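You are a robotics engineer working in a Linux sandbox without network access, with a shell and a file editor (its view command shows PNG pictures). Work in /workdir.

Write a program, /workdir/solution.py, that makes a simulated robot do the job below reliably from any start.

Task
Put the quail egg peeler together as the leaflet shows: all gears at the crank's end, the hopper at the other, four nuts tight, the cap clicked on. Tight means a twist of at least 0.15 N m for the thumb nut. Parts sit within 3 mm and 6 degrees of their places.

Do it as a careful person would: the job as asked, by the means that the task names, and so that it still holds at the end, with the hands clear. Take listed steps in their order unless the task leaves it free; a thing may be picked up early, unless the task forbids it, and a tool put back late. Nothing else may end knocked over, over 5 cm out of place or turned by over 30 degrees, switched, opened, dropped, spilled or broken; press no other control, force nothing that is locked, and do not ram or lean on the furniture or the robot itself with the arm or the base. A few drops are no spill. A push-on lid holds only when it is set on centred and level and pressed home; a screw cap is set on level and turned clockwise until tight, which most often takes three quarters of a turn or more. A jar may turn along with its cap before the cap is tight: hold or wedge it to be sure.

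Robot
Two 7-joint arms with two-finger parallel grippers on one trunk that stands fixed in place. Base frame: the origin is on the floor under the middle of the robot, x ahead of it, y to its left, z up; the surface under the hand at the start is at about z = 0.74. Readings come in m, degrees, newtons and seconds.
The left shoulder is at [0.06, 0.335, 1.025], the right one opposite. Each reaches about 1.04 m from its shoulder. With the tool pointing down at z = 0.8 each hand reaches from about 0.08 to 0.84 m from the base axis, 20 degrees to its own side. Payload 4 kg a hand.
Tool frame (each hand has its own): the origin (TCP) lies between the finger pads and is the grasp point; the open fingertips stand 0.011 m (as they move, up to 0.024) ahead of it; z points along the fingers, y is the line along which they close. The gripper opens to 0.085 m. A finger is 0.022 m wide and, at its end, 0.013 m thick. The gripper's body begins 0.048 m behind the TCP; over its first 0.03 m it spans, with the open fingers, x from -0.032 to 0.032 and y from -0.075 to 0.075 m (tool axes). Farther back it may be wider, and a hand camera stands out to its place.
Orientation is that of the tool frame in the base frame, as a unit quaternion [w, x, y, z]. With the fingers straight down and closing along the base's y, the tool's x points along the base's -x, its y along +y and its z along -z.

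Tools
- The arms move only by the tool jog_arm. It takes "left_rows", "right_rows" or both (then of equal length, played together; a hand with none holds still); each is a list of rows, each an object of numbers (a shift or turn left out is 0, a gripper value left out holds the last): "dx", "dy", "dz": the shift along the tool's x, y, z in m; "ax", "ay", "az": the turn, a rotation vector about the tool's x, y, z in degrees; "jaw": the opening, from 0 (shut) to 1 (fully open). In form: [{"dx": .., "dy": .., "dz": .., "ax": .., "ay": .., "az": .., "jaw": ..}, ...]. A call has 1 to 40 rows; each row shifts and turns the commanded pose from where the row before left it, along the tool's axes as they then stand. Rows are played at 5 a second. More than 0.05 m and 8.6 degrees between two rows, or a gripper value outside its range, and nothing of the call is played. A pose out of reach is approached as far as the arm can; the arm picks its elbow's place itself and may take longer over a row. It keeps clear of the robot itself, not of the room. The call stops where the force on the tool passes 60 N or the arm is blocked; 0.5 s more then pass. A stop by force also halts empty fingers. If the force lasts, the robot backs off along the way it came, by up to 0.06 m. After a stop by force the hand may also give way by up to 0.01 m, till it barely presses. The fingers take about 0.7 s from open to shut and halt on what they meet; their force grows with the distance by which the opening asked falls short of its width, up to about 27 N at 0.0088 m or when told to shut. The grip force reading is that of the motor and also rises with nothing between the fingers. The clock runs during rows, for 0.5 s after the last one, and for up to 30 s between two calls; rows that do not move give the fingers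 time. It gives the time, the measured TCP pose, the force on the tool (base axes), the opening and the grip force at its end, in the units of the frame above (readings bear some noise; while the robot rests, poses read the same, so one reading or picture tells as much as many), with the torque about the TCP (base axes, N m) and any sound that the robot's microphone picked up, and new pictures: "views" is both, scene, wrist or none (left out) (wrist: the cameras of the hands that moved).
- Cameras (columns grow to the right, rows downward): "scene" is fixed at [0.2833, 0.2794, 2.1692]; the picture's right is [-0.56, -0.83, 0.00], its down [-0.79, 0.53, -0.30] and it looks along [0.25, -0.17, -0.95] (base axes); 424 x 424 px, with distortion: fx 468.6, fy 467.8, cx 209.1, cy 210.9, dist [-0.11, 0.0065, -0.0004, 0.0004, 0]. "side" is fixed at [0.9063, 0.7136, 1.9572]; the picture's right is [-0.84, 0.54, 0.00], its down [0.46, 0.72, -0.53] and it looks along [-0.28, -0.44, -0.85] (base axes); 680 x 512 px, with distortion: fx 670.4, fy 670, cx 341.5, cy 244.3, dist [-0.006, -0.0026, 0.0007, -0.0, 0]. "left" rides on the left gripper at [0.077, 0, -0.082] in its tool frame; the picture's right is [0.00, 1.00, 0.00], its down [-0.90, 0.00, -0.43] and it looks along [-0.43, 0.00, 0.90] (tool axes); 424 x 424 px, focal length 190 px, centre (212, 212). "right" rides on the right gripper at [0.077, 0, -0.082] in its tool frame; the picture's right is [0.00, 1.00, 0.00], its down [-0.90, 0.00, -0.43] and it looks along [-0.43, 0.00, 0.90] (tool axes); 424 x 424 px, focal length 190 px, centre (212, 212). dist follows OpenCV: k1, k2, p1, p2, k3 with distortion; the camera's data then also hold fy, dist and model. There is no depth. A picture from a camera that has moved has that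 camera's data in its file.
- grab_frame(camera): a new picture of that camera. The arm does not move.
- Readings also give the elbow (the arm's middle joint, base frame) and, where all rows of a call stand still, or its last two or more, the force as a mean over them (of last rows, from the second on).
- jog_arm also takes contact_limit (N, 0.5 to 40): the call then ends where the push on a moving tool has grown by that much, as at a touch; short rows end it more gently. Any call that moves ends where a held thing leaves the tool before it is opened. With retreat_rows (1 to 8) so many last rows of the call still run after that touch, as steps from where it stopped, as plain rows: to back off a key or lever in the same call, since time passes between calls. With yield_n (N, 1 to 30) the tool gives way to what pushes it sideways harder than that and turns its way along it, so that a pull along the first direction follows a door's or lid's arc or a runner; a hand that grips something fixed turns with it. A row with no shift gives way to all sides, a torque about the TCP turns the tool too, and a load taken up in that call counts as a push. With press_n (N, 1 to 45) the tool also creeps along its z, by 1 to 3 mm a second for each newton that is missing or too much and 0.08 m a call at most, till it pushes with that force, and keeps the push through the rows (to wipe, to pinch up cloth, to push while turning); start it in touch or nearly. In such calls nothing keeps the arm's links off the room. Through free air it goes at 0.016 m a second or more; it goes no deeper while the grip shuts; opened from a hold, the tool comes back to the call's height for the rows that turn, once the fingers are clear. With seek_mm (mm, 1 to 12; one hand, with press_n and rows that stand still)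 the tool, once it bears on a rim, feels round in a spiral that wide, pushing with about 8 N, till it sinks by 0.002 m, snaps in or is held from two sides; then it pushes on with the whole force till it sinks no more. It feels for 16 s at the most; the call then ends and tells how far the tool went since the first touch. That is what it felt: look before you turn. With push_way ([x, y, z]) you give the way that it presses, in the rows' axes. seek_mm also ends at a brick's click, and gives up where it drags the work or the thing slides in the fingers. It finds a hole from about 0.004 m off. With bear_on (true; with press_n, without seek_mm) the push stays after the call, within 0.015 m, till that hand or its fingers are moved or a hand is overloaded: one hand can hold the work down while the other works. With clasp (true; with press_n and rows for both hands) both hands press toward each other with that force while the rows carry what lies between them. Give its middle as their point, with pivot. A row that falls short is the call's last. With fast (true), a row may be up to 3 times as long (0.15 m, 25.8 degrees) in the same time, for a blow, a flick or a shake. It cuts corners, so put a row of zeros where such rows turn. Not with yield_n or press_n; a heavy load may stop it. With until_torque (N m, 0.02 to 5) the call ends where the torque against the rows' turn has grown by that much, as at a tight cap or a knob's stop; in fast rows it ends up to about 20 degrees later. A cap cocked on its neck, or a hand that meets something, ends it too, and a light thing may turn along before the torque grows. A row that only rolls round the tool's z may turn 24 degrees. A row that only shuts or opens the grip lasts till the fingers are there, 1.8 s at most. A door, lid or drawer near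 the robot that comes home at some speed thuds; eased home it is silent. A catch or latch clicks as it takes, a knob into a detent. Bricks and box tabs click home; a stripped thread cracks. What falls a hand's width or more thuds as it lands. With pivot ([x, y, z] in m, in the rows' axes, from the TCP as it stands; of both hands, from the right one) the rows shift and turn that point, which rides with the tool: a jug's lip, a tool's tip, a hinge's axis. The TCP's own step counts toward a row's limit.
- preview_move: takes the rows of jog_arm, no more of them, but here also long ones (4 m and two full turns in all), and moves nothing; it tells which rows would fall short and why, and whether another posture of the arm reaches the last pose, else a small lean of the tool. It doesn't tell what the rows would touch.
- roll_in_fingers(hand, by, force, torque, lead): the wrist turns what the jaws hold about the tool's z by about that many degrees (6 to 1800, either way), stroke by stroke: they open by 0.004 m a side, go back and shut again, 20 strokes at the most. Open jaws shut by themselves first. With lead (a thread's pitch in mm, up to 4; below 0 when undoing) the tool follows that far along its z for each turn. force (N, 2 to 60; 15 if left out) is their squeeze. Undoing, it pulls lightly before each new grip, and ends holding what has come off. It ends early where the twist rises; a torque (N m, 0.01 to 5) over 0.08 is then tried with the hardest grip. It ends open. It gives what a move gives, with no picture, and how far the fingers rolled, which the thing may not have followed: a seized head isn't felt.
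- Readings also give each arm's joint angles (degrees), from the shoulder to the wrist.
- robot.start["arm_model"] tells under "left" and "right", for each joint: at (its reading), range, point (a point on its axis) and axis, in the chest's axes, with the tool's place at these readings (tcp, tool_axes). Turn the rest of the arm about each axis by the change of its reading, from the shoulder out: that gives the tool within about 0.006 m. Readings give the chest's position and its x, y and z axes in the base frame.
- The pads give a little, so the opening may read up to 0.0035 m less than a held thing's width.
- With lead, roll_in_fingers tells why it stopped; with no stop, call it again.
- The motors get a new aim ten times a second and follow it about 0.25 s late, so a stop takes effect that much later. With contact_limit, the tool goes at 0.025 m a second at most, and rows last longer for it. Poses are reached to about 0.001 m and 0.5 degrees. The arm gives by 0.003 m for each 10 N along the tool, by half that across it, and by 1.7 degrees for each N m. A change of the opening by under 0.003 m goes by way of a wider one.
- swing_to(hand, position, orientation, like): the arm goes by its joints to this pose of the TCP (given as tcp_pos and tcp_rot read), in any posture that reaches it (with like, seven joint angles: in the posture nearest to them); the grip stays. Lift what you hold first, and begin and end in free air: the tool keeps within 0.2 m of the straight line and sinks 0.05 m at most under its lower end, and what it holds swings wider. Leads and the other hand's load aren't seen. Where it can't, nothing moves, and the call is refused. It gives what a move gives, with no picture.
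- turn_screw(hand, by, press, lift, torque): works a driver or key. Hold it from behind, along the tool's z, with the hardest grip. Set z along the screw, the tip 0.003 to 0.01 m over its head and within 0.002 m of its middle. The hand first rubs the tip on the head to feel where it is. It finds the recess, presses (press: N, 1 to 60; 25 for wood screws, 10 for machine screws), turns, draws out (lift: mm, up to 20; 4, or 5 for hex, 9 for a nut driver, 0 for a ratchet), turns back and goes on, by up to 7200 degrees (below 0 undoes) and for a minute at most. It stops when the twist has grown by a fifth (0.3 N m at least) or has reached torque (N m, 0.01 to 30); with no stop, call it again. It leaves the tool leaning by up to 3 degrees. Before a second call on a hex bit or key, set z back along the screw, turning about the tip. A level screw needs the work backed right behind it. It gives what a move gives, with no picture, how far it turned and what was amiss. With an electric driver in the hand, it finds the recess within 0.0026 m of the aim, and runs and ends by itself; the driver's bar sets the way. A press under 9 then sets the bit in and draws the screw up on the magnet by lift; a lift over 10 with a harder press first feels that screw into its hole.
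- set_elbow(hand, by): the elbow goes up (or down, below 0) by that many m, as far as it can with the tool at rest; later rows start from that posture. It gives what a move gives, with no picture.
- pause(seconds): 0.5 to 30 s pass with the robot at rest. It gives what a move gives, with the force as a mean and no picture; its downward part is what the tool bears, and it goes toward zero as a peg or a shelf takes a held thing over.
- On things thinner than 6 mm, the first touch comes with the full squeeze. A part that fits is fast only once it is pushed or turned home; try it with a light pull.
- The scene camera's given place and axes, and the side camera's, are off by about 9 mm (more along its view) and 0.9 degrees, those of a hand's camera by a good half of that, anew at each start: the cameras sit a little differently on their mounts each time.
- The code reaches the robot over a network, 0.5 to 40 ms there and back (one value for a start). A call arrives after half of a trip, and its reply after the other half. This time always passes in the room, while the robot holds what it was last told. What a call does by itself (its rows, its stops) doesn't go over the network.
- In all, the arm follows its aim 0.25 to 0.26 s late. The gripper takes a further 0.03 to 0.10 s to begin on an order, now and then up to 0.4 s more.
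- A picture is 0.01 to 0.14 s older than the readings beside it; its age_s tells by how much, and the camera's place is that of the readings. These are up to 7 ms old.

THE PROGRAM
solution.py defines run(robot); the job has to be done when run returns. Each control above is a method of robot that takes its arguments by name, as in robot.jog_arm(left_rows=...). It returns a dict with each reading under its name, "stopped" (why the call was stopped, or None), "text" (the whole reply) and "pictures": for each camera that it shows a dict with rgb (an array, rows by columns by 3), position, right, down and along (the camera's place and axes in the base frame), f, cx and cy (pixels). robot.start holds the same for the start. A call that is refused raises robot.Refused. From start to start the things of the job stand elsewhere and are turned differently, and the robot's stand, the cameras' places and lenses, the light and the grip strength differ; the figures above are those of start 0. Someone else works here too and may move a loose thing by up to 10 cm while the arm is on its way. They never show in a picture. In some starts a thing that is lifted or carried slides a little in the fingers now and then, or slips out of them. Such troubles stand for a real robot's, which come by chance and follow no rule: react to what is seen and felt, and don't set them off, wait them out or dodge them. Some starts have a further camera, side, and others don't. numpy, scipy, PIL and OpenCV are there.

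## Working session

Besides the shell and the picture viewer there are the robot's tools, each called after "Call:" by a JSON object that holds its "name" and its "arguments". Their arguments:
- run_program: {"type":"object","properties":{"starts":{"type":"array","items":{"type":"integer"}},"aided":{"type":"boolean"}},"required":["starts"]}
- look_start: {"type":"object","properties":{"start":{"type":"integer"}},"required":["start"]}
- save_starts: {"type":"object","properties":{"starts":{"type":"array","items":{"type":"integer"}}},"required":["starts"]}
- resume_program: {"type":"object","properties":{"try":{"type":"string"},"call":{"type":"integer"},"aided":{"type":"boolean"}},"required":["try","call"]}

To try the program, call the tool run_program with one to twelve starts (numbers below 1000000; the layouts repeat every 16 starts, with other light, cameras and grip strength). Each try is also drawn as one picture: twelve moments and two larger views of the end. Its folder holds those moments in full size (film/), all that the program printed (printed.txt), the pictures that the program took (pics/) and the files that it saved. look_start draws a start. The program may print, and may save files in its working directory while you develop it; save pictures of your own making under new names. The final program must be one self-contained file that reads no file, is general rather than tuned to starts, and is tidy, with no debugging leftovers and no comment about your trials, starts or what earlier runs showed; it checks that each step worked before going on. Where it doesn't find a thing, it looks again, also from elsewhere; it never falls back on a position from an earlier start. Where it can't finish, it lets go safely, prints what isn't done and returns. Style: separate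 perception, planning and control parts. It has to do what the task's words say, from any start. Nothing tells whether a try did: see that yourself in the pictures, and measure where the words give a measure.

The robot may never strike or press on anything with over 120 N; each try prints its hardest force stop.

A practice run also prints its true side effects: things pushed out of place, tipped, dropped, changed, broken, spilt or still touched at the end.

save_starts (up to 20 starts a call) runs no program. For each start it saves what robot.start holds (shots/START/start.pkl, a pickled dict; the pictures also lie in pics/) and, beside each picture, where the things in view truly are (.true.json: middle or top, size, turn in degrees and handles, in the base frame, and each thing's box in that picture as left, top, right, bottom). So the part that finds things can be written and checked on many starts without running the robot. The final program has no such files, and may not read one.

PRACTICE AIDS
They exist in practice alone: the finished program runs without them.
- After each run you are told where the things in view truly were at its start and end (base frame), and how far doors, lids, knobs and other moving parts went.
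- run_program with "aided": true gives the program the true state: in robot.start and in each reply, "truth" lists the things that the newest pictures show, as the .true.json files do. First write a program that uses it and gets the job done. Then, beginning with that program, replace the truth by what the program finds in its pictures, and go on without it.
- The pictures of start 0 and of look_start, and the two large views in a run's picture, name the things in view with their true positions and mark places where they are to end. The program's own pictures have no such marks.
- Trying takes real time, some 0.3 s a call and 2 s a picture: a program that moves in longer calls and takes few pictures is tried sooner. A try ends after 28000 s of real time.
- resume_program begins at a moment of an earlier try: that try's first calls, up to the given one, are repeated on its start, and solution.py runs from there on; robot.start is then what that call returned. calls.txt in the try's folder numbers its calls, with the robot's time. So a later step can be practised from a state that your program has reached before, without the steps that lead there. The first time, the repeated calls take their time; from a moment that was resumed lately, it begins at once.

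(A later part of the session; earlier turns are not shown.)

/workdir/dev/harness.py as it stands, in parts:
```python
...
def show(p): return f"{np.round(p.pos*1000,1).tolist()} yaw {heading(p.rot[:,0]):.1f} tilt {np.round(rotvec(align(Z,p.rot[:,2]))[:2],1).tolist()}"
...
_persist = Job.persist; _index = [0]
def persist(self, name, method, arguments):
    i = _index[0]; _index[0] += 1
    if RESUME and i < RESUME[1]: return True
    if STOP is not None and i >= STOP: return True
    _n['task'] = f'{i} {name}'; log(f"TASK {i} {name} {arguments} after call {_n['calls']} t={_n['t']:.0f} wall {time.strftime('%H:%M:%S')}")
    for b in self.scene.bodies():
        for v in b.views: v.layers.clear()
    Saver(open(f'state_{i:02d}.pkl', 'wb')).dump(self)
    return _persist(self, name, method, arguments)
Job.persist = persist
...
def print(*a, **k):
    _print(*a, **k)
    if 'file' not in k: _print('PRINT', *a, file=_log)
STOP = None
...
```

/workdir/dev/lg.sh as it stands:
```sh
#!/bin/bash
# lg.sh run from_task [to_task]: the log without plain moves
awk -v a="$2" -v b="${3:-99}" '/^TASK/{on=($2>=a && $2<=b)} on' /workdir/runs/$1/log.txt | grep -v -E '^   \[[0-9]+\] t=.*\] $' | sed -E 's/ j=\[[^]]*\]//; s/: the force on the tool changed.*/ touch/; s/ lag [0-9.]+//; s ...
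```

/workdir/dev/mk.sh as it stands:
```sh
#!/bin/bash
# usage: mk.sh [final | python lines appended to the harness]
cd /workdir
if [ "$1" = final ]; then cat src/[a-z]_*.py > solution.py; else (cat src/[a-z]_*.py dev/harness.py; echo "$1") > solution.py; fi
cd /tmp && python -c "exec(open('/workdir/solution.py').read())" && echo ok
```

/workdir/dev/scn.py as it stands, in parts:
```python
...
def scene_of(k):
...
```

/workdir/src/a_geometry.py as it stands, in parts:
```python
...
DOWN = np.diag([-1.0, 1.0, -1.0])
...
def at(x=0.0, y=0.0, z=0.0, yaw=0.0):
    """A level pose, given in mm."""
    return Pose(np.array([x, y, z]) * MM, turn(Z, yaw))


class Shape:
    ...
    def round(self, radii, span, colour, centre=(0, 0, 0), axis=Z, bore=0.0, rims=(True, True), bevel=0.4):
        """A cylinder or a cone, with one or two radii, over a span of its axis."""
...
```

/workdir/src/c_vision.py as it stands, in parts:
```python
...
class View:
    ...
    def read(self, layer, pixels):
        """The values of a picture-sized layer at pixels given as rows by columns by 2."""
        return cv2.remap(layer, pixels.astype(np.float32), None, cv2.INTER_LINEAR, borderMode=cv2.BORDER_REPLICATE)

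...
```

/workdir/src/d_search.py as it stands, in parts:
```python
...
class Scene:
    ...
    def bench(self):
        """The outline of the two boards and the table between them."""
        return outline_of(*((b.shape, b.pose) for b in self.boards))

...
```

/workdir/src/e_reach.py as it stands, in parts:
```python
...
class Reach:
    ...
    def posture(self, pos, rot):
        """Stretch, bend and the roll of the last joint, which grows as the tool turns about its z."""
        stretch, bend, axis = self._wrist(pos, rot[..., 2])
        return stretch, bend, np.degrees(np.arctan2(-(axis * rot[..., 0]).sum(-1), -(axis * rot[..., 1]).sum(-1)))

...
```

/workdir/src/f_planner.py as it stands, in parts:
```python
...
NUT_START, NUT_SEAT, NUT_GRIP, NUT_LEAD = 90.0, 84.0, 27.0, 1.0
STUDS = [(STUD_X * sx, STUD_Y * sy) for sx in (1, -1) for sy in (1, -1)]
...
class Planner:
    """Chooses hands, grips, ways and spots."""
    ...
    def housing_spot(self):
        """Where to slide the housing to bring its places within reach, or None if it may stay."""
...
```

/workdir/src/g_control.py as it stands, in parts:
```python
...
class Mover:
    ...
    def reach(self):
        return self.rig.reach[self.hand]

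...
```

```bash
cd /workdir; W=170 dev/lg.sh 016_start13 0 | grep -v picture
```

```text
TASK 4 fitting the plate (2,) after call 107 t=0 wall 15:55:13
  assignment [820.7,-304.9,748.0] yaw 89.7 tilt [0,0] right cost 11.8 grip [0,0,67.0] tilt 0 skew 9
  refit plate 0.87 n=123 [820.6,-305.2,748.0] yaw 89.8 tilt [0,0] moved [0,-0.3,0] [0,0,0.1] true-fit [-0.6,0.2,0] yaw -90.0 tilt 0
  feel: False off [0.2,-0.7,-1.2] 
  refit housing 0.80 n=485 [622.7,14.8,739.7] yaw 11.4 tilt [0,0] moved [0.4,-0.7,0.1] [0,0,0.4] true-fit [-0.4,0.3,0.3] yaw 11.0 tilt 0
  refit plate 0.74 n=73 in hand moved [-0.4,0.5,-0.5] [0.1,0.1,0.1] true-fit [-1.2,1.1,0.3] yaw -79.0 tilt 1
  refit housing 0.84 n=800 [622.7,14.7,739.9] yaw 11.4 tilt [0.1,0] moved [0,-0.1,0.2] [0,0,0] true-fit [-0.4,0.4,0.1] yaw 11.0 tilt 0
  refit plate 0.75 n=75 in hand moved [0.3,0.1,-0.1] [0,-0.1,-0.1] true-fit [-1.1,0.5,0.3] yaw -79.0 tilt 1
   [120] t=246.4 14 r [538.7,-3.5,815.5] w=12.0 F=[1.2,-0.1,0.8] Tz=-0.04 stopped in row 14 (right hand) touch
  feel: True off [-0.4,-0.9,3.2] [-85.3,-0.8,10.2] yaw 90.2 tilt [0.1,-0.2]
  refit housing 0.80 n=430 [622.8,14.7,740.0] yaw 11.4 tilt [0.1,0] moved [0.1,-0.1,0.1] [0,0,0.1] true-fit [-0.5,0.4,0] yaw 11.0 tilt 0
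  refit plate 0.79 n=102 [-85.5,-0.4,10.1] yaw 89.9 tilt [-0.1,-0.1] moved [-0.2,0.4,0.1] [-0.1,-0.1,-0.1] true-fit [-1.0,0.7,-0.1] yaw -79.0 tilt 0
TASK 5 fitting the roller (3,) after call 123 t=249 wall 15:55:49
  assignment [673.8,-243.6,762.2] yaw -90.1 tilt [0,0] right cost 2.6 grip [4.0,0,17.0] tilt 0 skew 0
  refit roller 0.77 n=153 [677.7,-243.0,762.2] yaw -89.8 tilt [0,0] moved [3.9,0.6,0] [0,0,0.2] true-fit [-0.8,0,3.8] yaw -90.0 tilt 11
  feel: False off [1.0,1.1,0.4] 
  refit housing 0.79 n=402 [622.5,15.4,739.8] yaw 11.3 tilt [0.1,0] moved [-0.3,0.7,-0.1] [0,0,-0.1] true-fit [-0.2,-0.3,0.2] yaw 11.0 tilt 0
  refit roller 0.81 n=133 in hand moved [-0.2,-0.1,-3.2] [0,-0.1,-0.1] true-fit [0.2,0.2,0.4] yaw 11.0 tilt 13
  refit housing 0.83 n=675 [622.5,15.4,739.9] yaw 11.4 tilt [0.1,0] moved [-0.1,0,0.1] [0,0,0] true-fit [-0.1,-0.3,0.1] yaw 11.0 tilt 0
  refit roller 0.81 n=132 in hand moved [-0.1,0,-0.3] [0,0.2,0.1] true-fit [-0.2,-0.1,0] yaw 12.0 tilt 12
   [135] t=276.4 10 r [622.8,43.7,811.6] w=19.8 F=[0.4,-0.8,0.3] Tz=0.03 stopped in row 10 (right hand) touch
  feel: True off [1.4,1.1,2.8] [2.9,27.8,57.8] yaw 0.1 tilt [0,0.1]
  refit housing 0.81 n=375 [622.4,15.1,739.8] yaw 11.4 tilt [0.1,0] moved [-0.1,-0.3,-0.1] [0,0,0] true-fit [0,0,0.1] yaw 11.0 tilt 0
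  refit roller 0.84 n=134 [3.0,27.9,57.8] yaw 0.1 tilt [0,-0.2] moved [0.2,0.1,-0.2] [0,-0.2,0.1] true-fit [0.3,0.4,0.3] yaw 12.0 tilt 12
TASK 6 fitting the roller (4,) after call 138 t=279 wall 15:56:17
  assignment [719.9,-242.9,764.9] yaw -90.2 tilt [0,0] right cost 1.7 grip [4.0,0,17.0] tilt 0 skew 0
  refit roller 0.82 n=153 [723.8,-242.7,765.1] yaw -89.8 tilt [0,0] moved [3.9,0.2,0.1] [0,0,0.4] true-fit [-0.9,-0.3,0.9] yaw -90.0 tilt 11
  feel: False off [0.6,0,0.6] 
  refit housing 0.79 n=400 [622.5,15.0,739.7] yaw 11.4 tilt [0.1,-0.1] moved [0.2,-0.1,-0.1] [0,0,0] true-fit [-0.2,0.1,0.3] yaw 11.0 tilt 0
  refit roller 0.85 n=131 in hand moved [-0.3,0.3,-0.4] [0,0,-0.1] true-fit [0.3,0.5,0.8] yaw 11.0 tilt 12
  refit housing 0.82 n=662 [622.3,15.1,739.8] yaw 11.4 tilt [0.1,-0.1] moved [-0.2,0.1,0.1] [0,0,0] true-fit [0,0,0.1] yaw 11.0 tilt 0
  refit roller 0.84 n=132 in hand moved [0.1,-0.2,-0.6] [0,0.5,0.1] true-fit [0.7,0.3,-0.7] yaw 12.0 tilt 12
   [153] t=306.1 10 r [633.8,-9.9,814.6] w=19.5 F=[-0.5,0,-0.2] Tz=-0.01 stopped in row 10 (right hand) touch
  feel: True off [0.6,0.4,3.3] [2.1,-26.8,58.2] yaw -0.2 tilt [-0.2,-0.2]
  refit housing 0.81 n=358 [622.3,15.2,739.8] yaw 11.4 tilt [0.1,-0.1] moved [-0.1,0.1,-0.1] [0,0,0] true-fit [0.1,-0.1,0.2] yaw 11.0 tilt 0
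  refit roller 0.86 n=134 [2.3,-26.7,57.9] yaw -0.2 tilt [0,-0.2] moved [0.2,0.1,-0.1] [0,-0.2,-0.2] true-fit [0.3,0,0.4] yaw 11.0 tilt 11
TASK 7 fitting the worm (5,) after call 156 t=309 wall 15:56:47
  assignment [764.8,-242.7,767.4] yaw -90.1 tilt [0,0] right cost 3.3 grip [4.0,0,19.0] tilt 0 skew 0
  refit worm 0.78 n=157 [769.6,-242.1,767.4] yaw -89.3 tilt [0,0] moved [4.8,0.6,0] [0,0,0.8] true-fit [-0.6,-0.9,-1.4] yaw -90.0 tilt 11
  feel: False off [-0.1,1.2,1.1] 
  refit housing 0.79 n=379 [622.6,15.1,739.7] yaw 11.4 tilt [0.1,-0.1] moved [0.3,-0.2,-0.1] [0,0,-0.1] true-fit [-0.2,0.1,0.3] yaw 11.0 tilt 0
  refit worm 0.63 n=128 in hand moved [0.6,0.2,0] [0,-0.4,0.2] true-fit [0,0.7,-1.2] yaw 11.0 tilt 11
  refit housing 0.85 n=682 [622.4,15.2,739.9] yaw 11.4 tilt [0.1,-0.1] moved [-0.2,0.1,0.2] [0,0,0] true-fit [0,0,0.1] yaw 11.0 tilt 0
  refit worm 0.64 n=130 in hand moved [0.1,-0.1,0] [0,0,0.1] true-fit [-0.3,0.4,-1.7] yaw 11.0 tilt 11
   [168] t=333.9 8 r [624.8,16.3,828.8] w=21.7 F=[-0.8,-0.7,0.8] Tz=-0.03 stopped in row 8 (right hand) touch
  feel: True off [-0.7,0.6,5.6] [0.7,0.6,68.6] yaw -0.1 tilt [-0.4,0.2]
  refit housing 0.82 n=366 [622.6,15.1,739.6] yaw 11.4 tilt [0.1,-0.1] moved [0.2,0,-0.3] [0,0,0] true-fit [-0.2,0,0.4] yaw 11.0 tilt 0
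  refit worm 0.77 n=140 [0.6,-0.2,66.3] yaw -0.0 tilt [0,0.2] moved [-0.1,-0.8,0.3] [0,0.2,0] true-fit [0,0.4,0.1] yaw 11.0 tilt 11
TASK 8 fitting the bar (6,) after call 171 t=337 wall 15:57:15
  assignment [583.4,-242.8,755.4] yaw 90.0 tilt [0,0] left cost 6.7 grip [36.0,0,26.0] tilt 20 skew 0
  refit bar 0.89 n=68 [587.4,-242.2,755.5] yaw 90.3 tilt [0,0] moved [4.0,0.6,0.1] [0,0,0.3] true-fit [-0.4,-0.8,0.5] yaw -90.0 tilt 0
  feel: False off [-0.9,2.4,0.2] 
  refit housing 0.78 n=350 [621.6,15.8,739.7] yaw 11.6 tilt [0.1,-0.1] moved [-1.0,0.7,0.1] [0,0,0.2] true-fit [0.8,-0.7,0.3] yaw 11.0 tilt 0
  refit bar 0.78 n=54 in hand moved [0.1,-0.2,-0.6] [0,-0.1,-0.3] true-fit [0.1,-0.6,-0.3] yaw -78.0 tilt 0
  refit housing 0.80 n=673 [621.2,15.9,739.6] yaw 11.5 tilt [0.1,-0.1] moved [-0.5,0.1,0] [0,0,0] true-fit [1.2,-0.8,0.3] yaw 11.0 tilt 0
  refit bar 0.77 n=54 in hand moved [-0.2,0.3,0.2] [0,0.1,0] true-fit [0.6,-1.3,0.4] yaw -79.0 tilt 0
   [185] t=367.3 10 l [698.0,69.4,843.1] w=17.9 F=[0,-0.8,0.5] Tz=-0.04 stopped in row 10 (left hand) touch
  feel: True off [1.0,-0.8,3.6] [85.6,-1.0,76.6] yaw 89.8 tilt [0,0.1]
  refit housing 0.79 n=432 [622.0,16.0,739.8] yaw 11.6 tilt [0.1,-0.1] moved [0.8,0.1,0.2] [0,0,0] true-fit [0.4,-0.9,0.2] yaw 11.0 tilt 0
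  refit bar 0.85 n=65 [85.2,-0.9,76.1] yaw 90.1 tilt [0,0] moved [-0.4,0.2,0.1] [0,0,0.1] true-fit [-0.5,-1.1,-0.1] yaw -79.0 tilt 3
TASK 9 fitting the bar (7,) after call 188 t=370 wall 15:57:54
  assignment [627.6,-249.9,754.7] yaw 90.0 tilt [0,0] right cost 3.8 grip [-28.0,0,23.0] tilt 0 skew 0
  refit bar 0.89 n=71 [631.7,-242.0,754.7] yaw 90.0 tilt [0,0] moved [4.1,7.9,0] [0,0,0] true-fit [-0.7,-1.0,1.3] yaw -90.0 tilt 0
  refit bar 0.87 n=69 [632.0,-242.2,754.7] yaw 89.9 tilt [0,0] moved [0.3,-0.2,0] [0,0,-0.1] true-fit [-1.0,-0.8,1.3] yaw -90.0 tilt 0
  feel: False off [-0.4,1.0,0.7] 
  refit housing 0.77 n=404 [623.1,15.5,739.9] yaw 11.4 tilt [0.1,-0.1] moved [1.1,-0.6,0.1] [0,0,-0.1] true-fit [-0.7,-0.3,0.1] yaw 11.0 tilt 0
  refit bar 0.81 n=63 in hand moved [0.1,-0.4,-0.4] [0,-0.3,-0.1] true-fit [0,-0.2,0.7] yaw -78.0 tilt 0
  refit housing 0.80 n=714 [623.1,15.5,740.0] yaw 11.4 tilt [0.1,-0.1] moved [0,0,0.1] [0,0,0] true-fit [-0.7,-0.4,0] yaw 11.0 tilt 0
  refit bar 0.82 n=63 in hand moved [0,-0.1,0.1] [0,0,0] true-fit [-0.7,-0.6,1.4] yaw -79.0 tilt 0
  feel: False off [-0.8,-0.3,1.8] [-85.6,-0.1,74.8] yaw 89.7 tilt [0,-0.2]
  refit housing 0.77 n=412 [622.8,15.1,740.0] yaw 11.4 tilt [0.1,-0.1] moved [-0.3,-0.4,0] [0,0,0] true-fit [-0.4,0,0] yaw 11.0 tilt 0
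  refit bar 0.87 n=64 [-85.2,-0.6,75.8] yaw 89.6 tilt [-0.1,0] moved [0.4,-0.5,-0.2] [-0.1,0,-0.4] true-fit [-0.3,0.4,0.4] yaw -79.0 tilt 0
PRINT The peeler is put together.
END t=408 wall 15:58:36
```

```bash
cd /workdir; tail -12 runs/016_start13/calls.txt; tail -8 runs/016_start13/log.txt | cut -c1-150; ls runs/016_start13 | grep state
```

```text
199 390.7 s grab_frame
200 393.1 s jog_arm
201 394.1 s jog_arm
202 394.1 s grab_frame
203 395.5 s jog_arm
204 396.4 s jog_arm
205 397.4 s jog_arm
206 399.9 s jog_arm
207 400.8 s jog_arm
208 402.8 s jog_arm
209 402.8 s grab_frame
210 408.1 s jog_arm
   [207] t=400.8 1 r [543.6, -28.1, 837.3] w=25.9 F=[-0.1, -0.1, 1.0] Tz=0.04 j=[39, 47, 13, 76, -12, 59, -102] 
   [208] t=402.8 7 r [544.6, -28.2, 908.1] w=25.9 F=[0.7, 0.5, 0.6] Tz=0.0 j=[39, 42, 14, 71, -11, 68, -104] 
   [209] picture v025 lag 1.0
  refit housing 0.77 n=412 [622.8, 15.1, 740.0] yaw 11.4 tilt [0.1, -0.1] moved [-0.3, -0.4, -0.0] [-0.0, 0.0, -0.0] true-fit [-0.4, 0.0, -0.0] yaw 11
  refit bar 0.87 n=64 [-85.2, -0.6, 75.8] yaw 89.6 tilt [-0.1, 0.0] moved [0.4, -0.5, -0.2] [-0.1, 0.0, -0.4] true-fit [-0.3, 0.4, 0.4] yaw -79.0 tilt
PRINT The peeler is put together.
   [210] t=408.1 17 r [339.3, -529.7, 1030.4] w=25.9 F=[-0.7, -0.1, -0.2] Tz=-0.02 j=[-4, 6, 35, 104, -4, 71, -54] 
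END t=408 wall 15:58:36
state_04.pkl
state_05.pkl
state_06.pkl
state_07.pkl
state_08.pkl
state_09.pkl
```

```bash
cd /workdir; python - <<'E'
f='dev/harness.py'; s=open(f).read()
s=s.replace("if STOP is not None and i >= STOP: return True","if STOP is not None and i > STOP: return True")
s=s.replace("    return _persist(self, name, method, arguments)","    return i == STOP or _persist(self, name, method, arguments)")
open(f,'w').write(s)
E
dev/mk.sh "RESUME = ('016_start13', 9, 188)"
```

```text
ok
```

Call:
{"name": "resume_program", "arguments": {"try": "016_start13", "call": 188, "aided": true}}

```text
start 13: the program ran to its end; ended at 552 s after 65 calls; force stops 0; side effects: none; picture: runs/017_start13/film.png
truly, at the start (base frame, m): peeler housing middle [0.647, 0.041, 0.806], turned 10.0 degrees; shell basket middle [0.633, 0.376, 0.765], turned -90.0 degrees; bearing plate middle [0.82, -0.181, 0.781], turned -90.0 degrees; clamp bar middle [0.583, -0.243, 0.76], turned -90.0 degrees; bearing plate middle [0.82, -0.305, 0.781], turned -90.0 degrees; clamp bar middle [0.627, -0.243, 0.76], turned -90.0 degrees; rubber roller middle [0.673, -0.246, 0.766], turned -90.0 degrees; rubber roller middle [0.719, -0.246, 0.766], turned -90.0 degrees; feed worm middle [0.765, -0.246, 0.766], turned -90.0 degrees; peeler hood middle [0.775, 0.376, 0.782], turned -90.0 degrees; egg hopper middle [0.818, 0.226, 0.771], turned -173.0 degrees; crown gear middle [0.646, 0.255, 0.772], turned -11.0 degrees; crank middle [0.489, 0.377, 0.759], turned -100.0 degrees; thumb nut middle [0.584, -0.091, 0.747], turned -115.0 degrees; thumb nut middle [0.489, -0.215, 0.747], turned 171.0 degrees; thumb nut middle [0.488, -0.303, 0.747], turned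 14.0 degrees
truly, at the end (base frame, m): peeler housing middle [0.637, 0.018, 0.806], turned 12.0 degrees; shell basket middle [0.62, 0.016, 0.767], turned -168.0 degrees; bearing plate middle [0.706, 0.032, 0.783], turned -78.0 degrees; clamp bar middle [0.705, 0.032, 0.82], turned -78.0 degrees; bearing plate middle [0.538, -0.001, 0.783], turned -78.0 degrees; clamp bar middle [0.539, -0.001, 0.82], turned -78.0 degrees; rubber roller middle [0.622, 0.043, 0.798], turned 11.0 degrees; rubber roller middle [0.724, -0.246, 0.766], turned -90.0 degrees; feed worm middle [0.77, -0.246, 0.766], turned -90.0 degrees; peeler hood middle [0.775, 0.376, 0.782], turned -90.0 degrees; egg hopper middle [0.818, 0.226, 0.771], turned -173.0 degrees; crown gear middle [0.646, 0.255, 0.772], turned -11.0 degrees; crank middle [0.489, 0.377, 0.759], turned -100.0 degrees; thumb nut middle [0.719, -0.034, 0.837], turned -162.0 degrees; thumb nut middle [0.692, 0.099, 0.832], turned 26.0 degrees; thumb nut middle [0.488, -0.303, 0.747], turned 14.0 degrees
While tightening a nut: no hand reaches the nut from above.
While tightening a nut: no hand reaches the nut from above.
While tightening a nut: no hand reaches the nut from above.
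While tightening a nut: no hand reaches the nut from above.
While tightening a nut: no hand reaches the nut from above.
While tightening a nut: no hand reaches the nut from above.
Not done: tightening a nut, fitting the nut, running a nut down, fitting the hood, fitting the hopper, fitting the gear, fitting the crank, fitting the cap, checking the peeler
```

```bash
cd /workdir; W=200 dev/lg.sh 017_start13 10 | grep -v picture; head -5 runs/017_start13/log.txt | cut -c1-200; sed -n '136,172p' runs/017_start13/calls.txt | tr '\n' ' '; echo; sed -n '136,172p' runs/016_start13/calls.txt | tr '\n' ' '
```

```text
TASK 10 fitting the nut (8,) after call 207 t=400 wall 16:02:03
  assignment [489.6,-215.2,740.0] yaw -3.3 tilt [0,0] left cost 3.4 grip [-3.0,-1.0,29.0] tilt 10 skew 0
  refit nut 0.86 n=41 [489.4,-213.9,740.0] yaw -3.3 tilt [0,0] moved [-0.2,1.3,0] [0,0,0] true-fit [-0.4,-1.1,0] yaw 171.0 tilt 0
  feel: False off [0.7,-1.2,-0.7] 
  refit housing 0.77 n=277 [622.2,15.8,740.0] yaw 11.7 tilt [0.1,-0.1] moved [-0.8,0.5,-0.2] [0,0,0.3] true-fit [0.3,-0.7,0] yaw 11.0 tilt 0
  refit nut 0.74 n=31 in hand moved [-0.4,0.3,0] [0,0,0] true-fit [-1.0,-1.4,0.5] yaw -159.0 tilt 0
  refit housing 0.82 n=506 [622.2,15.7,739.9] yaw 11.7 tilt [0.1,-0.1] moved [0,-0.1,-0.1] [0,0,0] true-fit [0.2,-0.7,0.1] yaw 11.0 tilt 0
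  refit nut 0.80 n=30 in hand moved [-0.2,0.3,0] [0,0,0] true-fit [-0.9,-0.9,0.6] yaw -159.0 tilt 0
  feel: False off [0.2,0.4,2.7] [85.4,68.5,89.7] yaw 15.0 tilt [0.2,-0.4]
  refit housing 0.75 n=278 [622.4,16.0,739.9] yaw 11.7 tilt [0.1,-0.1] moved [0.2,0.2,0] [0,0,0.1] true-fit [0,-0.9,0] yaw 12.0 tilt 0
  refit nut 0.85 n=41 [85.4,68.1,89.9] yaw 15.0 tilt [0,0] moved [0,-0.4,-0.1] [0,0,0] true-fit [0,-0.8,0] yaw -160.0 tilt 0
TASK 11 running a nut down (8,) after call 225 t=438 wall 16:02:42
  refit housing 0.76 n=296 [622.2,16.1,739.8] yaw 11.7 tilt [0.1,-0.1] moved [-0.2,0.1,-0.1] [0,0,0] true-fit [0.2,-1.0,0.2] yaw 12.0 tilt 0
  refit nut 0.87 n=41 [85.1,68.0,90.0] yaw 0.0 tilt [0,0] moved [0.1,0,0.2] [0,0,0] true-fit [0.4,-0.7,-0.1] yaw -160.0 tilt 0
  feel: False off [-0.4,-0.3,0.7] 
  refit housing 0.75 n=248 [622.1,16.1,739.9] yaw 11.7 tilt [0.1,-0.1] moved [-0.1,0,0] [0,0,0] true-fit [0.3,-1.1,0.1] yaw 12.0 tilt 0
  refit nut 0.87 n=41 [85.0,68.0,85.6] yaw 0.0 tilt [0,0] moved [0,0,0.1] [0,0,0] true-fit [0.6,-0.8,-0.7] yaw 26.0 tilt 0
TASK 12 fitting the nut (9,) after call 236 t=512 wall 16:04:17
  assignment [584.7,-90.7,740.0] yaw -1.2 tilt [0,0] right cost 4.3 grip [2.0,-3.0,29.0] tilt 10 skew 0
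  refit nut 0.87 n=41 [584.6,-90.9,740.0] yaw -1.2 tilt [0,0] moved [-0.1,-0.2,0] [0,0,0] true-fit [-0.6,-0.1,0] yaw -115.0 tilt 0
  feel: False off [0.7,-1.1,0.5] 
  refit housing 0.71 n=419 [622.6,15.5,739.9] yaw 11.4 tilt [0.1,-0.1] moved [0.5,-0.6,0] [0,0,-0.3] true-fit [-0.2,-0.4,0.1] yaw 12.0 tilt 0
  refit nut 0.86 n=31 in hand moved [-1.0,-0.3,-0.1] [0,0,0] true-fit [-0.1,-0.3,-0.6] yaw -162.0 tilt 1
  refit housing 0.72 n=774 [622.8,15.5,740.0] yaw 11.4 tilt [0.1,-0.1] moved [0.2,0,0.1] [0,0,0] true-fit [-0.4,-0.4,0] yaw 12.0 tilt 0
  refit nut 0.81 n=31 in hand moved [-0.1,-0.2,0] [0,0,0] true-fit [-0.6,0.1,0.3] yaw -162.0 tilt 1
   [249] t=544.2 6 r [717.1,-39.3,859.1] w=23.9 F=[-0.6,-0.1,0.7] Tz=0.01 stopped in row 6 (right hand) touch
  feel: True off [-0.1,0.4,2.9] [85.0,-67.4,89.9] yaw -60.0 tilt [0.4,0.1]
  refit housing 0.69 n=427 [622.8,15.6,739.9] yaw 11.5 tilt [0.1,-0.1] moved [0,0.1,0] [0,0,0] true-fit [-0.4,-0.5,0] yaw 12.0 tilt 0
  refit nut 0.88 n=41 [85.2,-67.8,89.9] yaw -60.0 tilt [0,0] moved [0.2,-0.4,-0.1] [0,0,0] true-fit [-0.6,0.1,0] yaw -162.0 tilt 0
TASK 13 tightening a nut (9,) after call 252 t=547 wall 16:05:05
PRINT While tightening a nut: no hand reaches the nut from above.
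PRINT While tightening a nut: no hand reaches the nut from above.
PRINT While tightening a nut: no hand reaches the nut from above.
PRINT While tightening a nut: no hand reaches the nut from above.
PRINT While tightening a nut: no hand reaches the nut from above.
PRINT While tightening a nut: no hand reaches the nut from above.
PRINT Not done: tightening a nut,fitting the nut,running a nut down,fitting the hood,fitting the hopper,fitting the gear,fitting the crank,fitting the cap,checking the peeler
END t=552 wall 16:05:10
TASK 9 fitting the bar (7,) after call 188 t=0 wall 16:01:26
  assignment [627.6, -249.9, 754.7] yaw 90.0 tilt [0.0, 0.0] right cost 3.8 grip [-28.0, 0.0, 23.0] tilt 0 skew 0 0s
   [189] t=374.0 18 l [339.8, 530.9, 1031.3] w=25.8 F=[0.8, 0.2, -0.2] Tz=-0.03 j=[-39, 6, -4, 102, 0, 71, 61] 
   [190] t=378.1 17 r [629.2, -279.0, 842.0] w=32.1 F=[0.2, 0.4, 0.0] Tz=0.0 j=[12, 46, 14, 76, -11, 60, -87] 
   [191] picture v001 lag 0.6
136 276.4 s jog_arm 137 278.3 s jog_arm 138 278.3 s grab_frame 139 284.2 s jog_arm 140 284.2 s grab_frame 141 285.5 s jog_arm 142 286.4 s jog_arm 143 287.3 s jog_arm 144 289.4 s jog_arm 145 290.6 s jog_arm 146 292.1 s jog_arm 147 297.6 s jog_arm 148 297.7 s grab_frame 149 300.4 s jog_arm 150 301.3 s jog_arm 151 301.3 s grab_frame 152 302.6 s jog_arm 153 305.2 s jog_arm 154 306.3 s jog_arm 155 308.2 s jog_arm 156 308.2 s grab_frame 157 314.2 s jog_arm 158 314.2 s grab_frame 159 316.0 s jog_arm 160 318.0 s jog_arm 161 319.1 s jog_arm 162 320.6 s jog_arm 163 325.9 s jog_arm 164 325.9 s grab_frame 165 329.2 s jog_arm 166 329.2 s grab_frame 167 331.0 s jog_arm 168 333.2 s jog_arm 169 334.3 s jog_arm 170 336.2 s jog_arm 171 336.2 s grab_frame 172 342.4 s jog_arm 
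136 277.3 s jog_arm 137 279.2 s jog_arm 138 279.3 s grab_frame 139 285.1 s jog_arm 140 285.2 s grab_frame 141 286.4 s jog_arm 142 287.4 s jog_arm 143 288.3 s jog_arm 144 290.4 s jog_arm 145 291.3 s jog_arm 146 292.9 s jog_arm 147 298.4 s jog_arm 148 298.4 s grab_frame 149 301.1 s jog_arm 150 302.1 s jog_arm 151 302.1 s grab_frame 152 303.4 s jog_arm 153 306.1 s jog_arm 154 307.0 s jog_arm 155 309.0 s jog_arm 156 309.0 s grab_frame 157 314.9 s jog_arm 158 315.0 s grab_frame 159 316.8 s jog_arm 160 318.7 s jog_arm 161 319.8 s jog_arm 162 321.4 s jog_arm 163 326.6 s jog_arm 164 326.6 s grab_frame 165 329.9 s jog_arm 166 330.0 s grab_frame 167 331.8 s jog_arm 168 333.9 s jog_arm 169 334.9 s jog_arm 170 336.8 s jog_arm 171 336.8 s grab_frame 172 343.0 s jog_arm 
```

View /workdir/runs/017_start13/film.png

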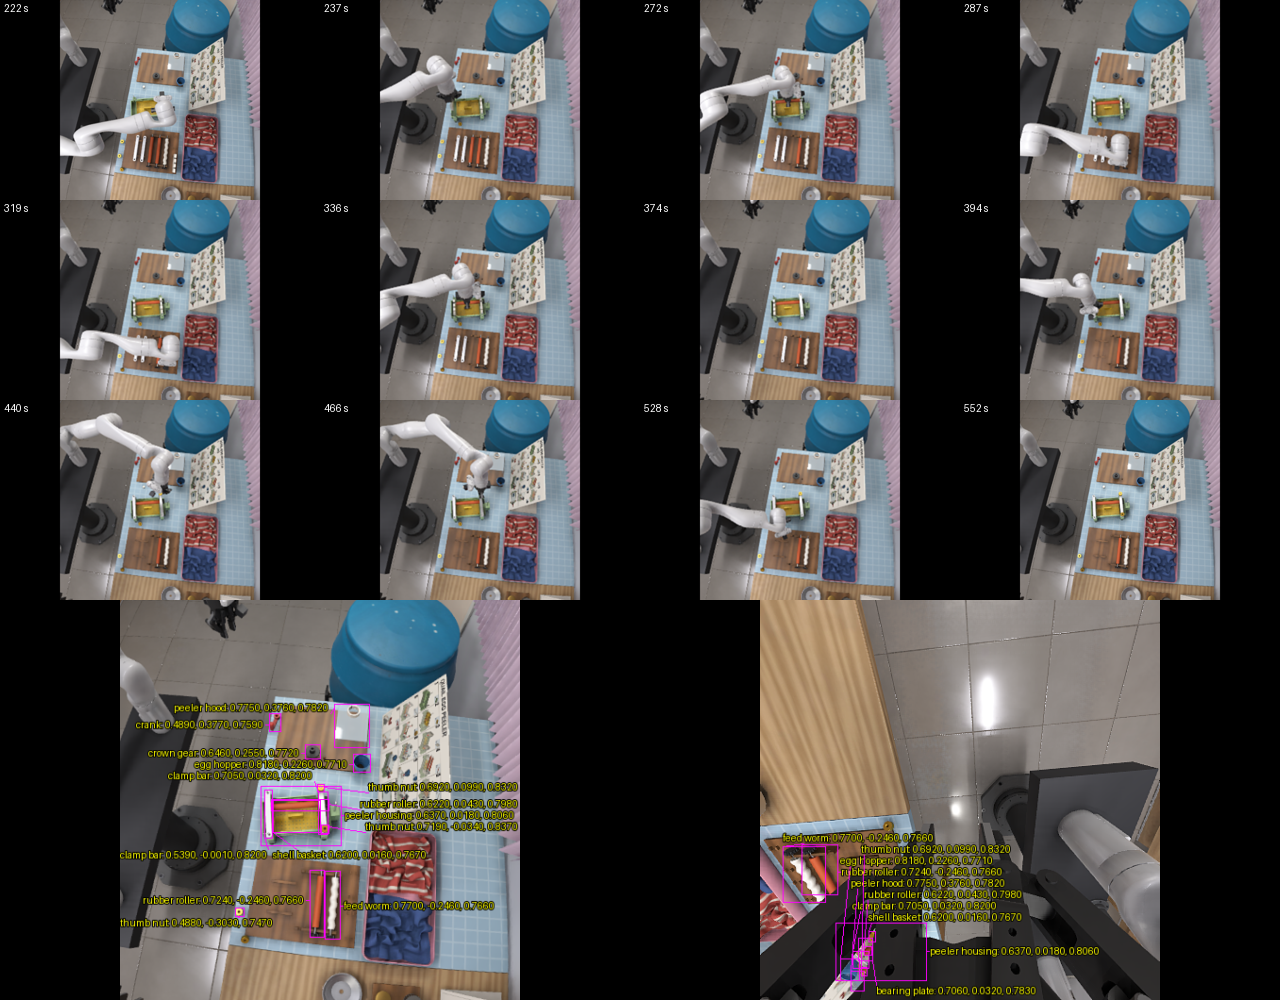

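```bash
cd /workdir; cat dev/scn.py dev/t15.py
```

```text
exec(open('/workdir/dev/lib.py').read())
class R: pass
def scene_of(k):
    r = R(); r.start = pickle.load(open(f'/workdir/shots/{k}/start.pkl', 'rb')); rig = Rig(r); sc = Scene(); T = truth(k)
    sc.housing = [b for b in T if b.kind == 'housing'][0]; sc.parts = [b for b in T if b.kind != 'housing']
    bar = min(sc.loose('bar'), key=lambda b: b.pose.pos[0]); hood = sc.loose('hood')[0]
    f = f'/workdir/dev/found_{k}.pkl'
    if os.path.exists(f):
        M = pickle.load(open('/workdir/dev/mounts13.pkl', 'rb')); V = loadviews(f'013_start{k}', 'survey*', {h: Pose(*m) for h, m in M[k].items()})
        sc.boards = find_boards(V); [fit(V, [b], [(5, 5, .01, .01, .01, 2)], T) for b in sc.boards]
        F = pickle.load(open(f, 'rb')); sc.parts += [Body(kk, Pose(p, q)) for kk, p, q in F if kk == 'cap']
        sc.parts.append(Body('nut', Pose(min((p for kk, p, q in F if kk == 'nut'), key=lambda p: p[1]))))
    else:
        sc.boards = [Body('board', Pose([*bar.pose([0, .092, 0])[:2], TABLE], bar.pose.rot @ turn(Z, 90))), Body('board', Pose([hood.pose.pos[0] - .1, hood.pose.pos[1] - .043, TABLE]))]
        sc.parts += [Body('cap', at(*(hood.pose.pos * 1000 + [-190, -140, 0]))), Body('nut', at(*(bar.pose.pos * 1000 + [-50, -100, -8])))]
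    sc.boards.sort(key=lambda b: b.pose.pos[1]); sc.rack = sc.boards[0]
    return rig, sc
def plan_view(sc, s=.6, extra=()):
    im = Image.new('RGB', (int(1200 * s), int(750 * s)), 'white'); d = ImageDraw.Draw(im)
    f = lambda p: ((.65 - p[1]) * 1000 * s, (1.0 - p[0]) * 1000 * s)
    for b in sc.bodies():
        for C in b.shape.corners:
            o = cv2.convexHull(np.float32(b.place()(C)[:, :2]))[:, 0]; d.polygon([f(p) for p in o], outline=(150, 100, 50) if b.kind == 'board' else (0, 120, 0) if b.kind == 'housing' else (0, 0, 0))
    for shape, pose in extra:
        for C in shape.corners:
            o = cv2.convexHull(np.float32(pose(C)[:, :2]))[:, 0]; d.polygon([f(p) for p in o], outline=(255, 0, 0))
    return im
exec(open('/workdir/dev/lib.py').read())
class R: pass
for k in map(int, sys.argv[1:]):
    r = R(); r.start = pickle.load(open(f'/workdir/shots/{k}/start.pkl', 'rb')); rig = Rig(r); sc = Scene(); T = truth(k)
    sc.housing = [b for b in T if b.kind == 'housing'][0]; sc.parts = [b for b in T if b.kind != 'housing']
    bar = min(sc.loose('bar'), key=lambda b: b.pose.pos[0]); hood = sc.loose('hood')[0]
    f = f'/workdir/dev/found_{k}.pkl'
    if os.path.exists(f):
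        M = pickle.load(open('/workdir/dev/mounts13.pkl', 'rb')); V = loadviews(f'013_start{k}', 'survey*', {h: Pose(*m) for h, m in M[k].items()})
        sc.boards = find_boards(V); [fit(V, [b], [(5, 5, .01, .01, .01, 2)], T) for b in sc.boards]
        F = pickle.load(open(f, 'rb')); sc.parts += [Body(kk, Pose(p, q)) for kk, p, q in F if kk == 'cap']
        sc.parts.append(Body('nut', Pose(min((p for kk, p, q in F if kk == 'nut'), key=lambda p: p[1]))))
    else:
        sc.boards = [Body('board', Pose([*bar.pose([0, .092, 0])[:2], TABLE], bar.pose.rot @ turn(Z, 90))), Body('board', Pose([hood.pose.pos[0] - .1, hood.pose.pos[1] - .043, TABLE]))]
        sc.parts += [Body('cap', at(*(hood.pose.pos * 1000 + [-190, -140, 0]))), Body('nut', at(*(bar.pose.pos * 1000 + [-50, -100, -8])))]
    sc.rack = sc.boards[0]
    P = Planner(sc, rig.reach); hands = dict(left=0, right=0); tools = rig.tools(); t0 = time.time()
    g = P.housing_spot(); s = f'{k}: burden {P.burden(np.zeros((1,3)))[0]:.1f}'
    if g:
        p = P.pull(g, tools, hands); s += f' -> {P.burden((g.pos-sc.housing.pose.pos)[None])[0]:.1f} by {((g.pos - sc.housing.pose.pos)[:2] * 1000).round()} {p and (p.hand, round(p.cost, 1), (p.grip.held.pos * 1000).round().tolist())}'; sc.housing.pose = g
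    s += f' {time.time() - t0:.0f}s;'
    for st in STEPS:
        t0 = time.time(); goals = variants(st.kind, sc.housing.pose @ st.seat)
        plans = [(P.transfer(b, goals, st.hover, tools, hands), b) for b in sc.loose(st.kind)]
        ok = [x for x in plans if x[0]]
        if ok:
            p, b = min(ok, key=lambda x: x[0].cost); s += f' {st.kind}:{p.hand[0]}{p.cost:.0f}/{angle(p.grip.held.rot[:,2], -Z):.0f}' + (f'/sk{p.grip.held.gap(p.grip.approach)[1]:.0f}' if p.grip.held.gap(p.grip.approach)[1] > 1 else '')
        else:
            b = plans[0][1]; s += f' {st.kind}:NONE relay={bool(P.relay(b, goals, st.hover, tools, hands))}'
        if time.time() - t0 > 2: s += f'({time.time() - t0:.0f}s)'
        b.parent, b.pose = sc.housing, st.seat
    print(s, flush=True)
```

```bash
cd /workdir; for k in 16 2 7 13; do awk '/^TASK/{on=($2==1)} on' runs/014_start$k/log.txt | cut -c1-170 | grep -v picture | sed -n '2p;7,20p'; echo; done
```

```text
  pull [572.0, 26.3, 740.7] yaw -112.7 tilt [-0.1, 0.1] left cost 0.6 grip [-50.0, 56.0, 52.0] tilt 0 skew 0 0s
   [70] t=146.5 3 l [700.1, 85.2, 819.1] w=22.7 F=[0.8, -0.7, 0.6] Tz=0.01 j=[18, 65, -8, 39, 7, 76, 89] 
   [71] t=147.2 1 l [700.2, 85.1, 819.4] w=22.7 F=[-0.4, -0.1, -0.6] Tz=0.0 j=[18, 65, -8, 39, 7, 76, 89] 
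   [72] t=148.1 2 l [699.7, 83.1, 817.6] w=22.7 F=[0.2, -0.8, 0.1] Tz=0.0 j=[19, 65, -8, 40, 7, 76, 89] 
   [73] t=150.2 8 l [699.9, 83.4, 793.6] w=22.7 F=[0.1, -0.5, 0.2] Tz=-0.01 j=[19, 67, -8, 40, 7, 74, 89] 
  feel: off [0.3, -0.1, 0.5] 
   [74] t=151.3 1 l [699.9, 83.4, 793.7] w=8.7 F=[0.5, -1.4, 0.1] Tz=0.13 j=[19, 67, -8, 39, 7, 74, 89] 
   [75] t=153.9 10 l [647.4, 56.2, 793.6] w=8.7 F=[6.9, 4.7, 0.5] Tz=-0.16 j=[22, 60, -8, 55, 8, 66, 84] 
   [76] t=155.2 1 l [647.4, 56.2, 793.6] w=22.3 F=[0.0, -0.1, -0.4] Tz=0.01 j=[22, 61, -8, 54, 8, 66, 84] 
   [77] t=157.2 7 l [643.3, 50.6, 864.8] w=22.3 F=[0.7, -0.6, 0.5] Tz=-0.01 j=[22, 56, -9, 51, 8, 74, 84] 
   [78] t=159.1 7 l [595.0, 66.9, 944.5] w=85.1 F=[-0.9, 0.0, 1.3] Tz=-0.02 j=[21, 44, -12, 60, 8, 76, 89] 
   [80] t=165.2 27 l [556.9, -0.4, 949.1] w=85.1 F=[0.8, -0.4, 0.3] Tz=0.0 j=[46, 45, 29, 60, -20, 80, -80] 
   [81] t=165.9 1 l [556.9, -0.3, 949.0] w=85.1 F=[-0.1, 0.2, -0.7] Tz=0.02 j=[46, 45, 29, 60, -20, 80, -80] 
   [82] t=166.9 2 l [555.5, -0.7, 945.6] w=85.1 F=[-0.4, 0.0, -0.1] Tz=0.0 j=[46, 45, 29, 60, -20, 79, -81] 
  refit housing 0.86 n=1181 [575.8, 33.3, 740.6] yaw -113.1 tilt [-0.0, 0.0] moved [-0.1, 0.5, -0.1] [-0.0, 0.0, -0.2] true-fit [1.1, 0.5, -0.6] yaw -113.0 tilt 0 0.4s

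  pull [571.6, 119.1, 739.7] yaw 27.0 tilt [-0.0, 0.1] left cost 1.6 grip [-108.0, 0.0, 50.0] tilt 0 skew 0 0s
   [56] t=134.9 2 l [523.8, 94.3, 814.9] w=17.6 F=[0.3, 0.9, 0.7] Tz=0.03 j=[14, 45, -22, 88, 19, 50, 21] 
   [57] t=137.1 8 l [524.2, 93.4, 789.9] w=17.6 F=[-0.8, 0.3, 0.5] Tz=-0.02 j=[15, 47, -20, 89, 20, 47, 20] 
  feel: off [0.1, -0.5, -0.5] 
   [58] t=138.0 1 l [524.3, 93.6, 789.6] w=4.1 F=[1.7, -0.5, 0.6] Tz=0.25 j=[15, 47, -20, 90, 20, 46, 20] 
   [59] t=140.2 8 l [481.7, 73.2, 790.5] w=4.1 F=[8.0, 5.5, -0.5] Tz=-0.03 j=[20, 44, -19, 96, 20, 43, 14] 
   [60] t=141.5 1 l [481.7, 73.2, 790.5] w=18.1 F=[0.9, -0.8, 0.4] Tz=0.0 j=[19, 44, -19, 96, 20, 43, 14] 
   [61] t=143.4 7 l [474.6, 68.6, 860.3] w=18.1 F=[-0.1, 0.1, 0.1] Tz=-0.03 j=[18, 38, -22, 93, 17, 53, 17] 
   [62] t=147.0 14 l [593.3, 160.3, 943.5] w=85.2 F=[-0.6, 0.3, 0.3] Tz=-0.01 j=[0, 43, -34, 69, 24, 74, 78] 
   [63] t=147.7 1 l [593.3, 160.3, 943.7] w=85.2 F=[-1.3, 0.1, 1.0] Tz=0.03 j=[0, 43, -34, 69, 24, 74, 78] 
   [64] t=148.6 2 l [592.1, 158.5, 944.9] w=85.2 F=[0.3, 0.6, -0.2] Tz=-0.01 j=[1, 43, -34, 69, 24, 74, 78] 
   [66] t=155.0 28 l [563.2, 87.2, 946.0] w=85.2 F=[-0.2, -0.7, -0.3] Tz=0.02 j=[30, 38, 8, 70, -5, 72, -90] 
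  refit housing 0.85 n=1214 [577.0, 123.1, 739.8] yaw 27.0 tilt [-0.0, 0.0] moved [-0.8, 0.0, -0.0] [-0.0, 0.0, -0.1] true-fit [0.6, -0.9, 0.2] yaw 27.0 tilt 0 0.3s

  pull [620.6, -38.1, 740.3] yaw -82.7 tilt [-0.0, -0.0] left cost 0.7 grip [0.0, -56.0, 52.0] tilt 0 skew 0 0s
   [61] t=144.3 3 l [622.4, -53.3, 817.5] w=23.0 F=[-0.4, 0.1, -0.2] Tz=0.0 j=[32, 64, -9, 42, 9, 75, 44] 
   [62] t=145.0 1 l [622.4, -53.4, 817.8] w=23.0 F=[1.3, 0.3, -0.5] Tz=-0.01 j=[32, 64, -9, 42, 9, 75, 44] 
   [63] t=146.0 2 l [621.7, -53.4, 817.4] w=23.0 F=[0.6, -0.2, -0.6] Tz=-0.02 j=[31, 64, -10, 42, 9, 74, 45] 
   [64] t=148.1 8 l [620.1, -51.0, 792.0] w=23.0 F=[-0.2, -0.4, -0.1] Tz=-0.04 j=[31, 65, -10, 44, 9, 71, 45] 
  feel: off [-0.7, 2.0, -0.6] 
   [65] t=149.2 1 l [621.1, -50.9, 792.6] w=9.0 F=[0.1, 0.5, 0.9] Tz=-0.06 j=[31, 65, -9, 44, 9, 71, 45] 
   [66] t=151.6 9 l [569.5, -42.3, 793.2] w=9.0 F=[9.4, -1.2, 0.2] Tz=0.0 j=[32, 58, -10, 62, 9, 61, 41] 
   [67] t=153.0 1 l [569.1, -42.3, 793.2] w=23.6 F=[-0.4, -0.5, 0.0] Tz=0.01 j=[32, 57, -10, 62, 9, 61, 40] 
   [68] t=154.9 7 l [564.5, -46.4, 863.1] w=23.6 F=[0.7, -0.3, 0.2] Tz=-0.01 j=[32, 53, -10, 57, 9, 71, 41] 
   [69] t=158.0 12 l [647.2, -3.0, 944.6] w=85.3 F=[0.6, 0.7, 0.2] Tz=0.03 j=[26, 60, -17, 28, 15, 93, 90] 
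   [71] t=164.1 27 l [604.1, -68.8, 944.3] w=85.3 F=[-0.5, 0.2, 1.0] Tz=-0.01 j=[38, 58, 8, 30, -7, 92, -90] 
  refit housing 0.86 n=1213 [624.6, -36.9, 740.3] yaw -82.1 tilt [-0.0, 0.0] moved [-0.9, 0.0, 0.2] [-0.0, 0.0, 0.0] true-fit [0.3, 0.8, -0.3] yaw -82.0 tilt 0 0.4s

  pull [616.0, 7.3, 740.0] yaw 10.2 tilt [-0.0, -0.0] left cost 1.3 grip [50.0, 56.0, 52.0] tilt 0 skew 0 1s
  feel: off [1.0, 0.1, 0.6] 
   [52] t=134.1 1 l [672.4, 103.2, 793.2] w=8.7 F=[0.7, -1.1, 0.5] Tz=-0.18 j=[23, 60, 6, 55, -6, 65, -27] 
   [53] t=135.8 6 l [660.4, 82.0, 793.1] w=8.7 F=[4.3, 10.0, 0.2] Tz=0.11 j=[25, 60, 7, 56, -6, 64, -31] 
   [54] t=137.2 1 l [660.4, 82.2, 793.1] w=22.9 F=[0.6, -0.2, -0.1] Tz=-0.02 j=[25, 60, 7, 56, -6, 64, -30] 
   [55] t=139.1 7 l [656.7, 71.3, 862.5] w=22.9 F=[0.8, -0.6, 0.0] Tz=0.0 j=[26, 56, 7, 51, -6, 74, -31] 
   [56] t=142.3 13 l [601.6, -16.9, 945.3] w=84.9 F=[0.1, 1.0, 0.2] Tz=0.03 j=[38, 52, 16, 45, -13, 85, -87] 
   [58] t=148.5 27 l [639.5, 51.9, 945.1] w=84.9 F=[-0.2, 0.1, 0.4] Tz=-0.02 j=[20, 53, -18, 43, 15, 85, 87] 
  refit housing 0.85 n=1219 [621.8, 17.1, 740.1] yaw 11.2 tilt [0.0, -0.0] moved [0.7, -0.5, 0.0] [0.0, -0.0, 0.2] true-fit [-0.5, -1.0, -0.1] yaw 11.0 tilt 0 0.4s
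```

```bash
cd /workdir; cat > dev/t16.py <<'E'
exec(open('/workdir/dev/scn.py').read())
for k in range(16):
    rig, sc = scene_of(k); P = Planner(sc, rig.reach)
    def st(h): return [round(float(min(r.posture(h(at(x, y, NUT_START + NUT_GRIP).pos), DOWN)[0] for r in rig.reach.values())) * 1000) for x, y in STUDS]
    g = P.housing_spot()
    print(k, show(sc.housing.pose), st(sc.housing.pose), '->', g and (np.round(g.pos[:2]*1000), st(g)), 'bench x', np.round(sc.bench()[:,0].min()*1000), flush=True)
print(rig.reach['left'].hand, rig.reach['left'].upper, rig.reach['left'].fore)
E
OMP_NUM_THREADS=1 python dev/t16.py
```

```text
0 [628.62, 58.91, 740.0] yaw -112.00 tilt [0.0, 0.0] [683, 594, 714, 582] -> (array([573.,  27.]), [621, 540, 674, 542]) bench x 461.0
1 [610.48, -20.99, 740.0] yaw 88.00 tilt [0.0, 0.0] [573, 694, 554, 674] -> None bench x 405.0
2 [620.63, 142.19, 740.0] yaw 27.00 tilt [0.0, 0.0] [631, 717, 507, 611] -> (array([573., 118.]), [589, 681, 474, 584]) bench x 459.0
3 [597.0, 104.0, 740.0] yaw -90.00 tilt [0.0, 0.0] [698, 584, 639, 512] -> (array([549.,  88.]), [664, 555, 598, 473]) bench x 400.0
4 [676.37, 55.55, 740.0] yaw -76.00 tilt [0.0, 0.0] [790, 659, 701, 589] -> (array([588.,  40.]), [705, 576, 623, 518]) bench x 459.0
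5 [658.65, 113.82, 740.0] yaw -81.00 tilt [0.0, 0.0] [754, 646, 680, 558] -> (array([563.,  90.]), [680, 577, 594, 478]) bench x 445.0
6 [544.0, 163.0, 740.0] yaw 180.00 tilt [0.0, 0.0] [489, 439, 637, 599] -> (array([496., 107.]), [483, 414, 618, 566]) bench x 393.0
7 [677.17, -45.11, 740.0] yaw -83.00 tilt [0.0, 0.0] [734, 603, 745, 633] -> (array([621., -37.]), [684, 555, 691, 583]) bench x 447.0
8 [626.72, 133.05, 740.0] yaw 148.00 tilt [0.0, 0.0] [528, 561, 692, 717] -> (array([579., 117.]), [494, 518, 658, 677]) bench x 461.0
9 [524.85, 11.09, 740.0] yaw -172.00 tilt [0.0, 0.0] [496, 479, 648, 609] -> None bench x 410.0
10 [455.09, 52.85, 740.0] yaw -98.00 tilt [0.0, 0.0] [554, 465, 536, 413] -> None bench x 361.0
11 [600.91, 121.38, 740.0] yaw 158.00 tilt [0.0, 0.0] [522, 523, 686, 687] -> (array([569., 105.]), [504, 498, 666, 662]) bench x 459.0
12 [494.06, 109.31, 740.0] yaw -5.00 tilt [0.0, 0.0] [568, 611, 411, 469] -> None bench x 405.0
13 [632.23, 38.4, 740.0] yaw 10.00 tilt [0.0, 0.0] [694, 756, 555, 598] -> (array([616., 102.]), [662, 726, 515, 595]) bench x 511.0
14 [583.18, 133.88, 740.0] yaw -161.00 tilt [0.0, 0.0] [569, 475, 686, 611] -> (array([575., 110.]), [576, 477, 688, 608]) bench x 461.0
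15 [564.01, 28.48, 740.0] yaw 2.00 tilt [0.0, 0.0] [648, 675, 502, 530] -> (array([532.,  44.]), [613, 655, 468, 514]) bench x 404.0
0.30950008077543384 0.4207316127889608 0.3144430791097174
```

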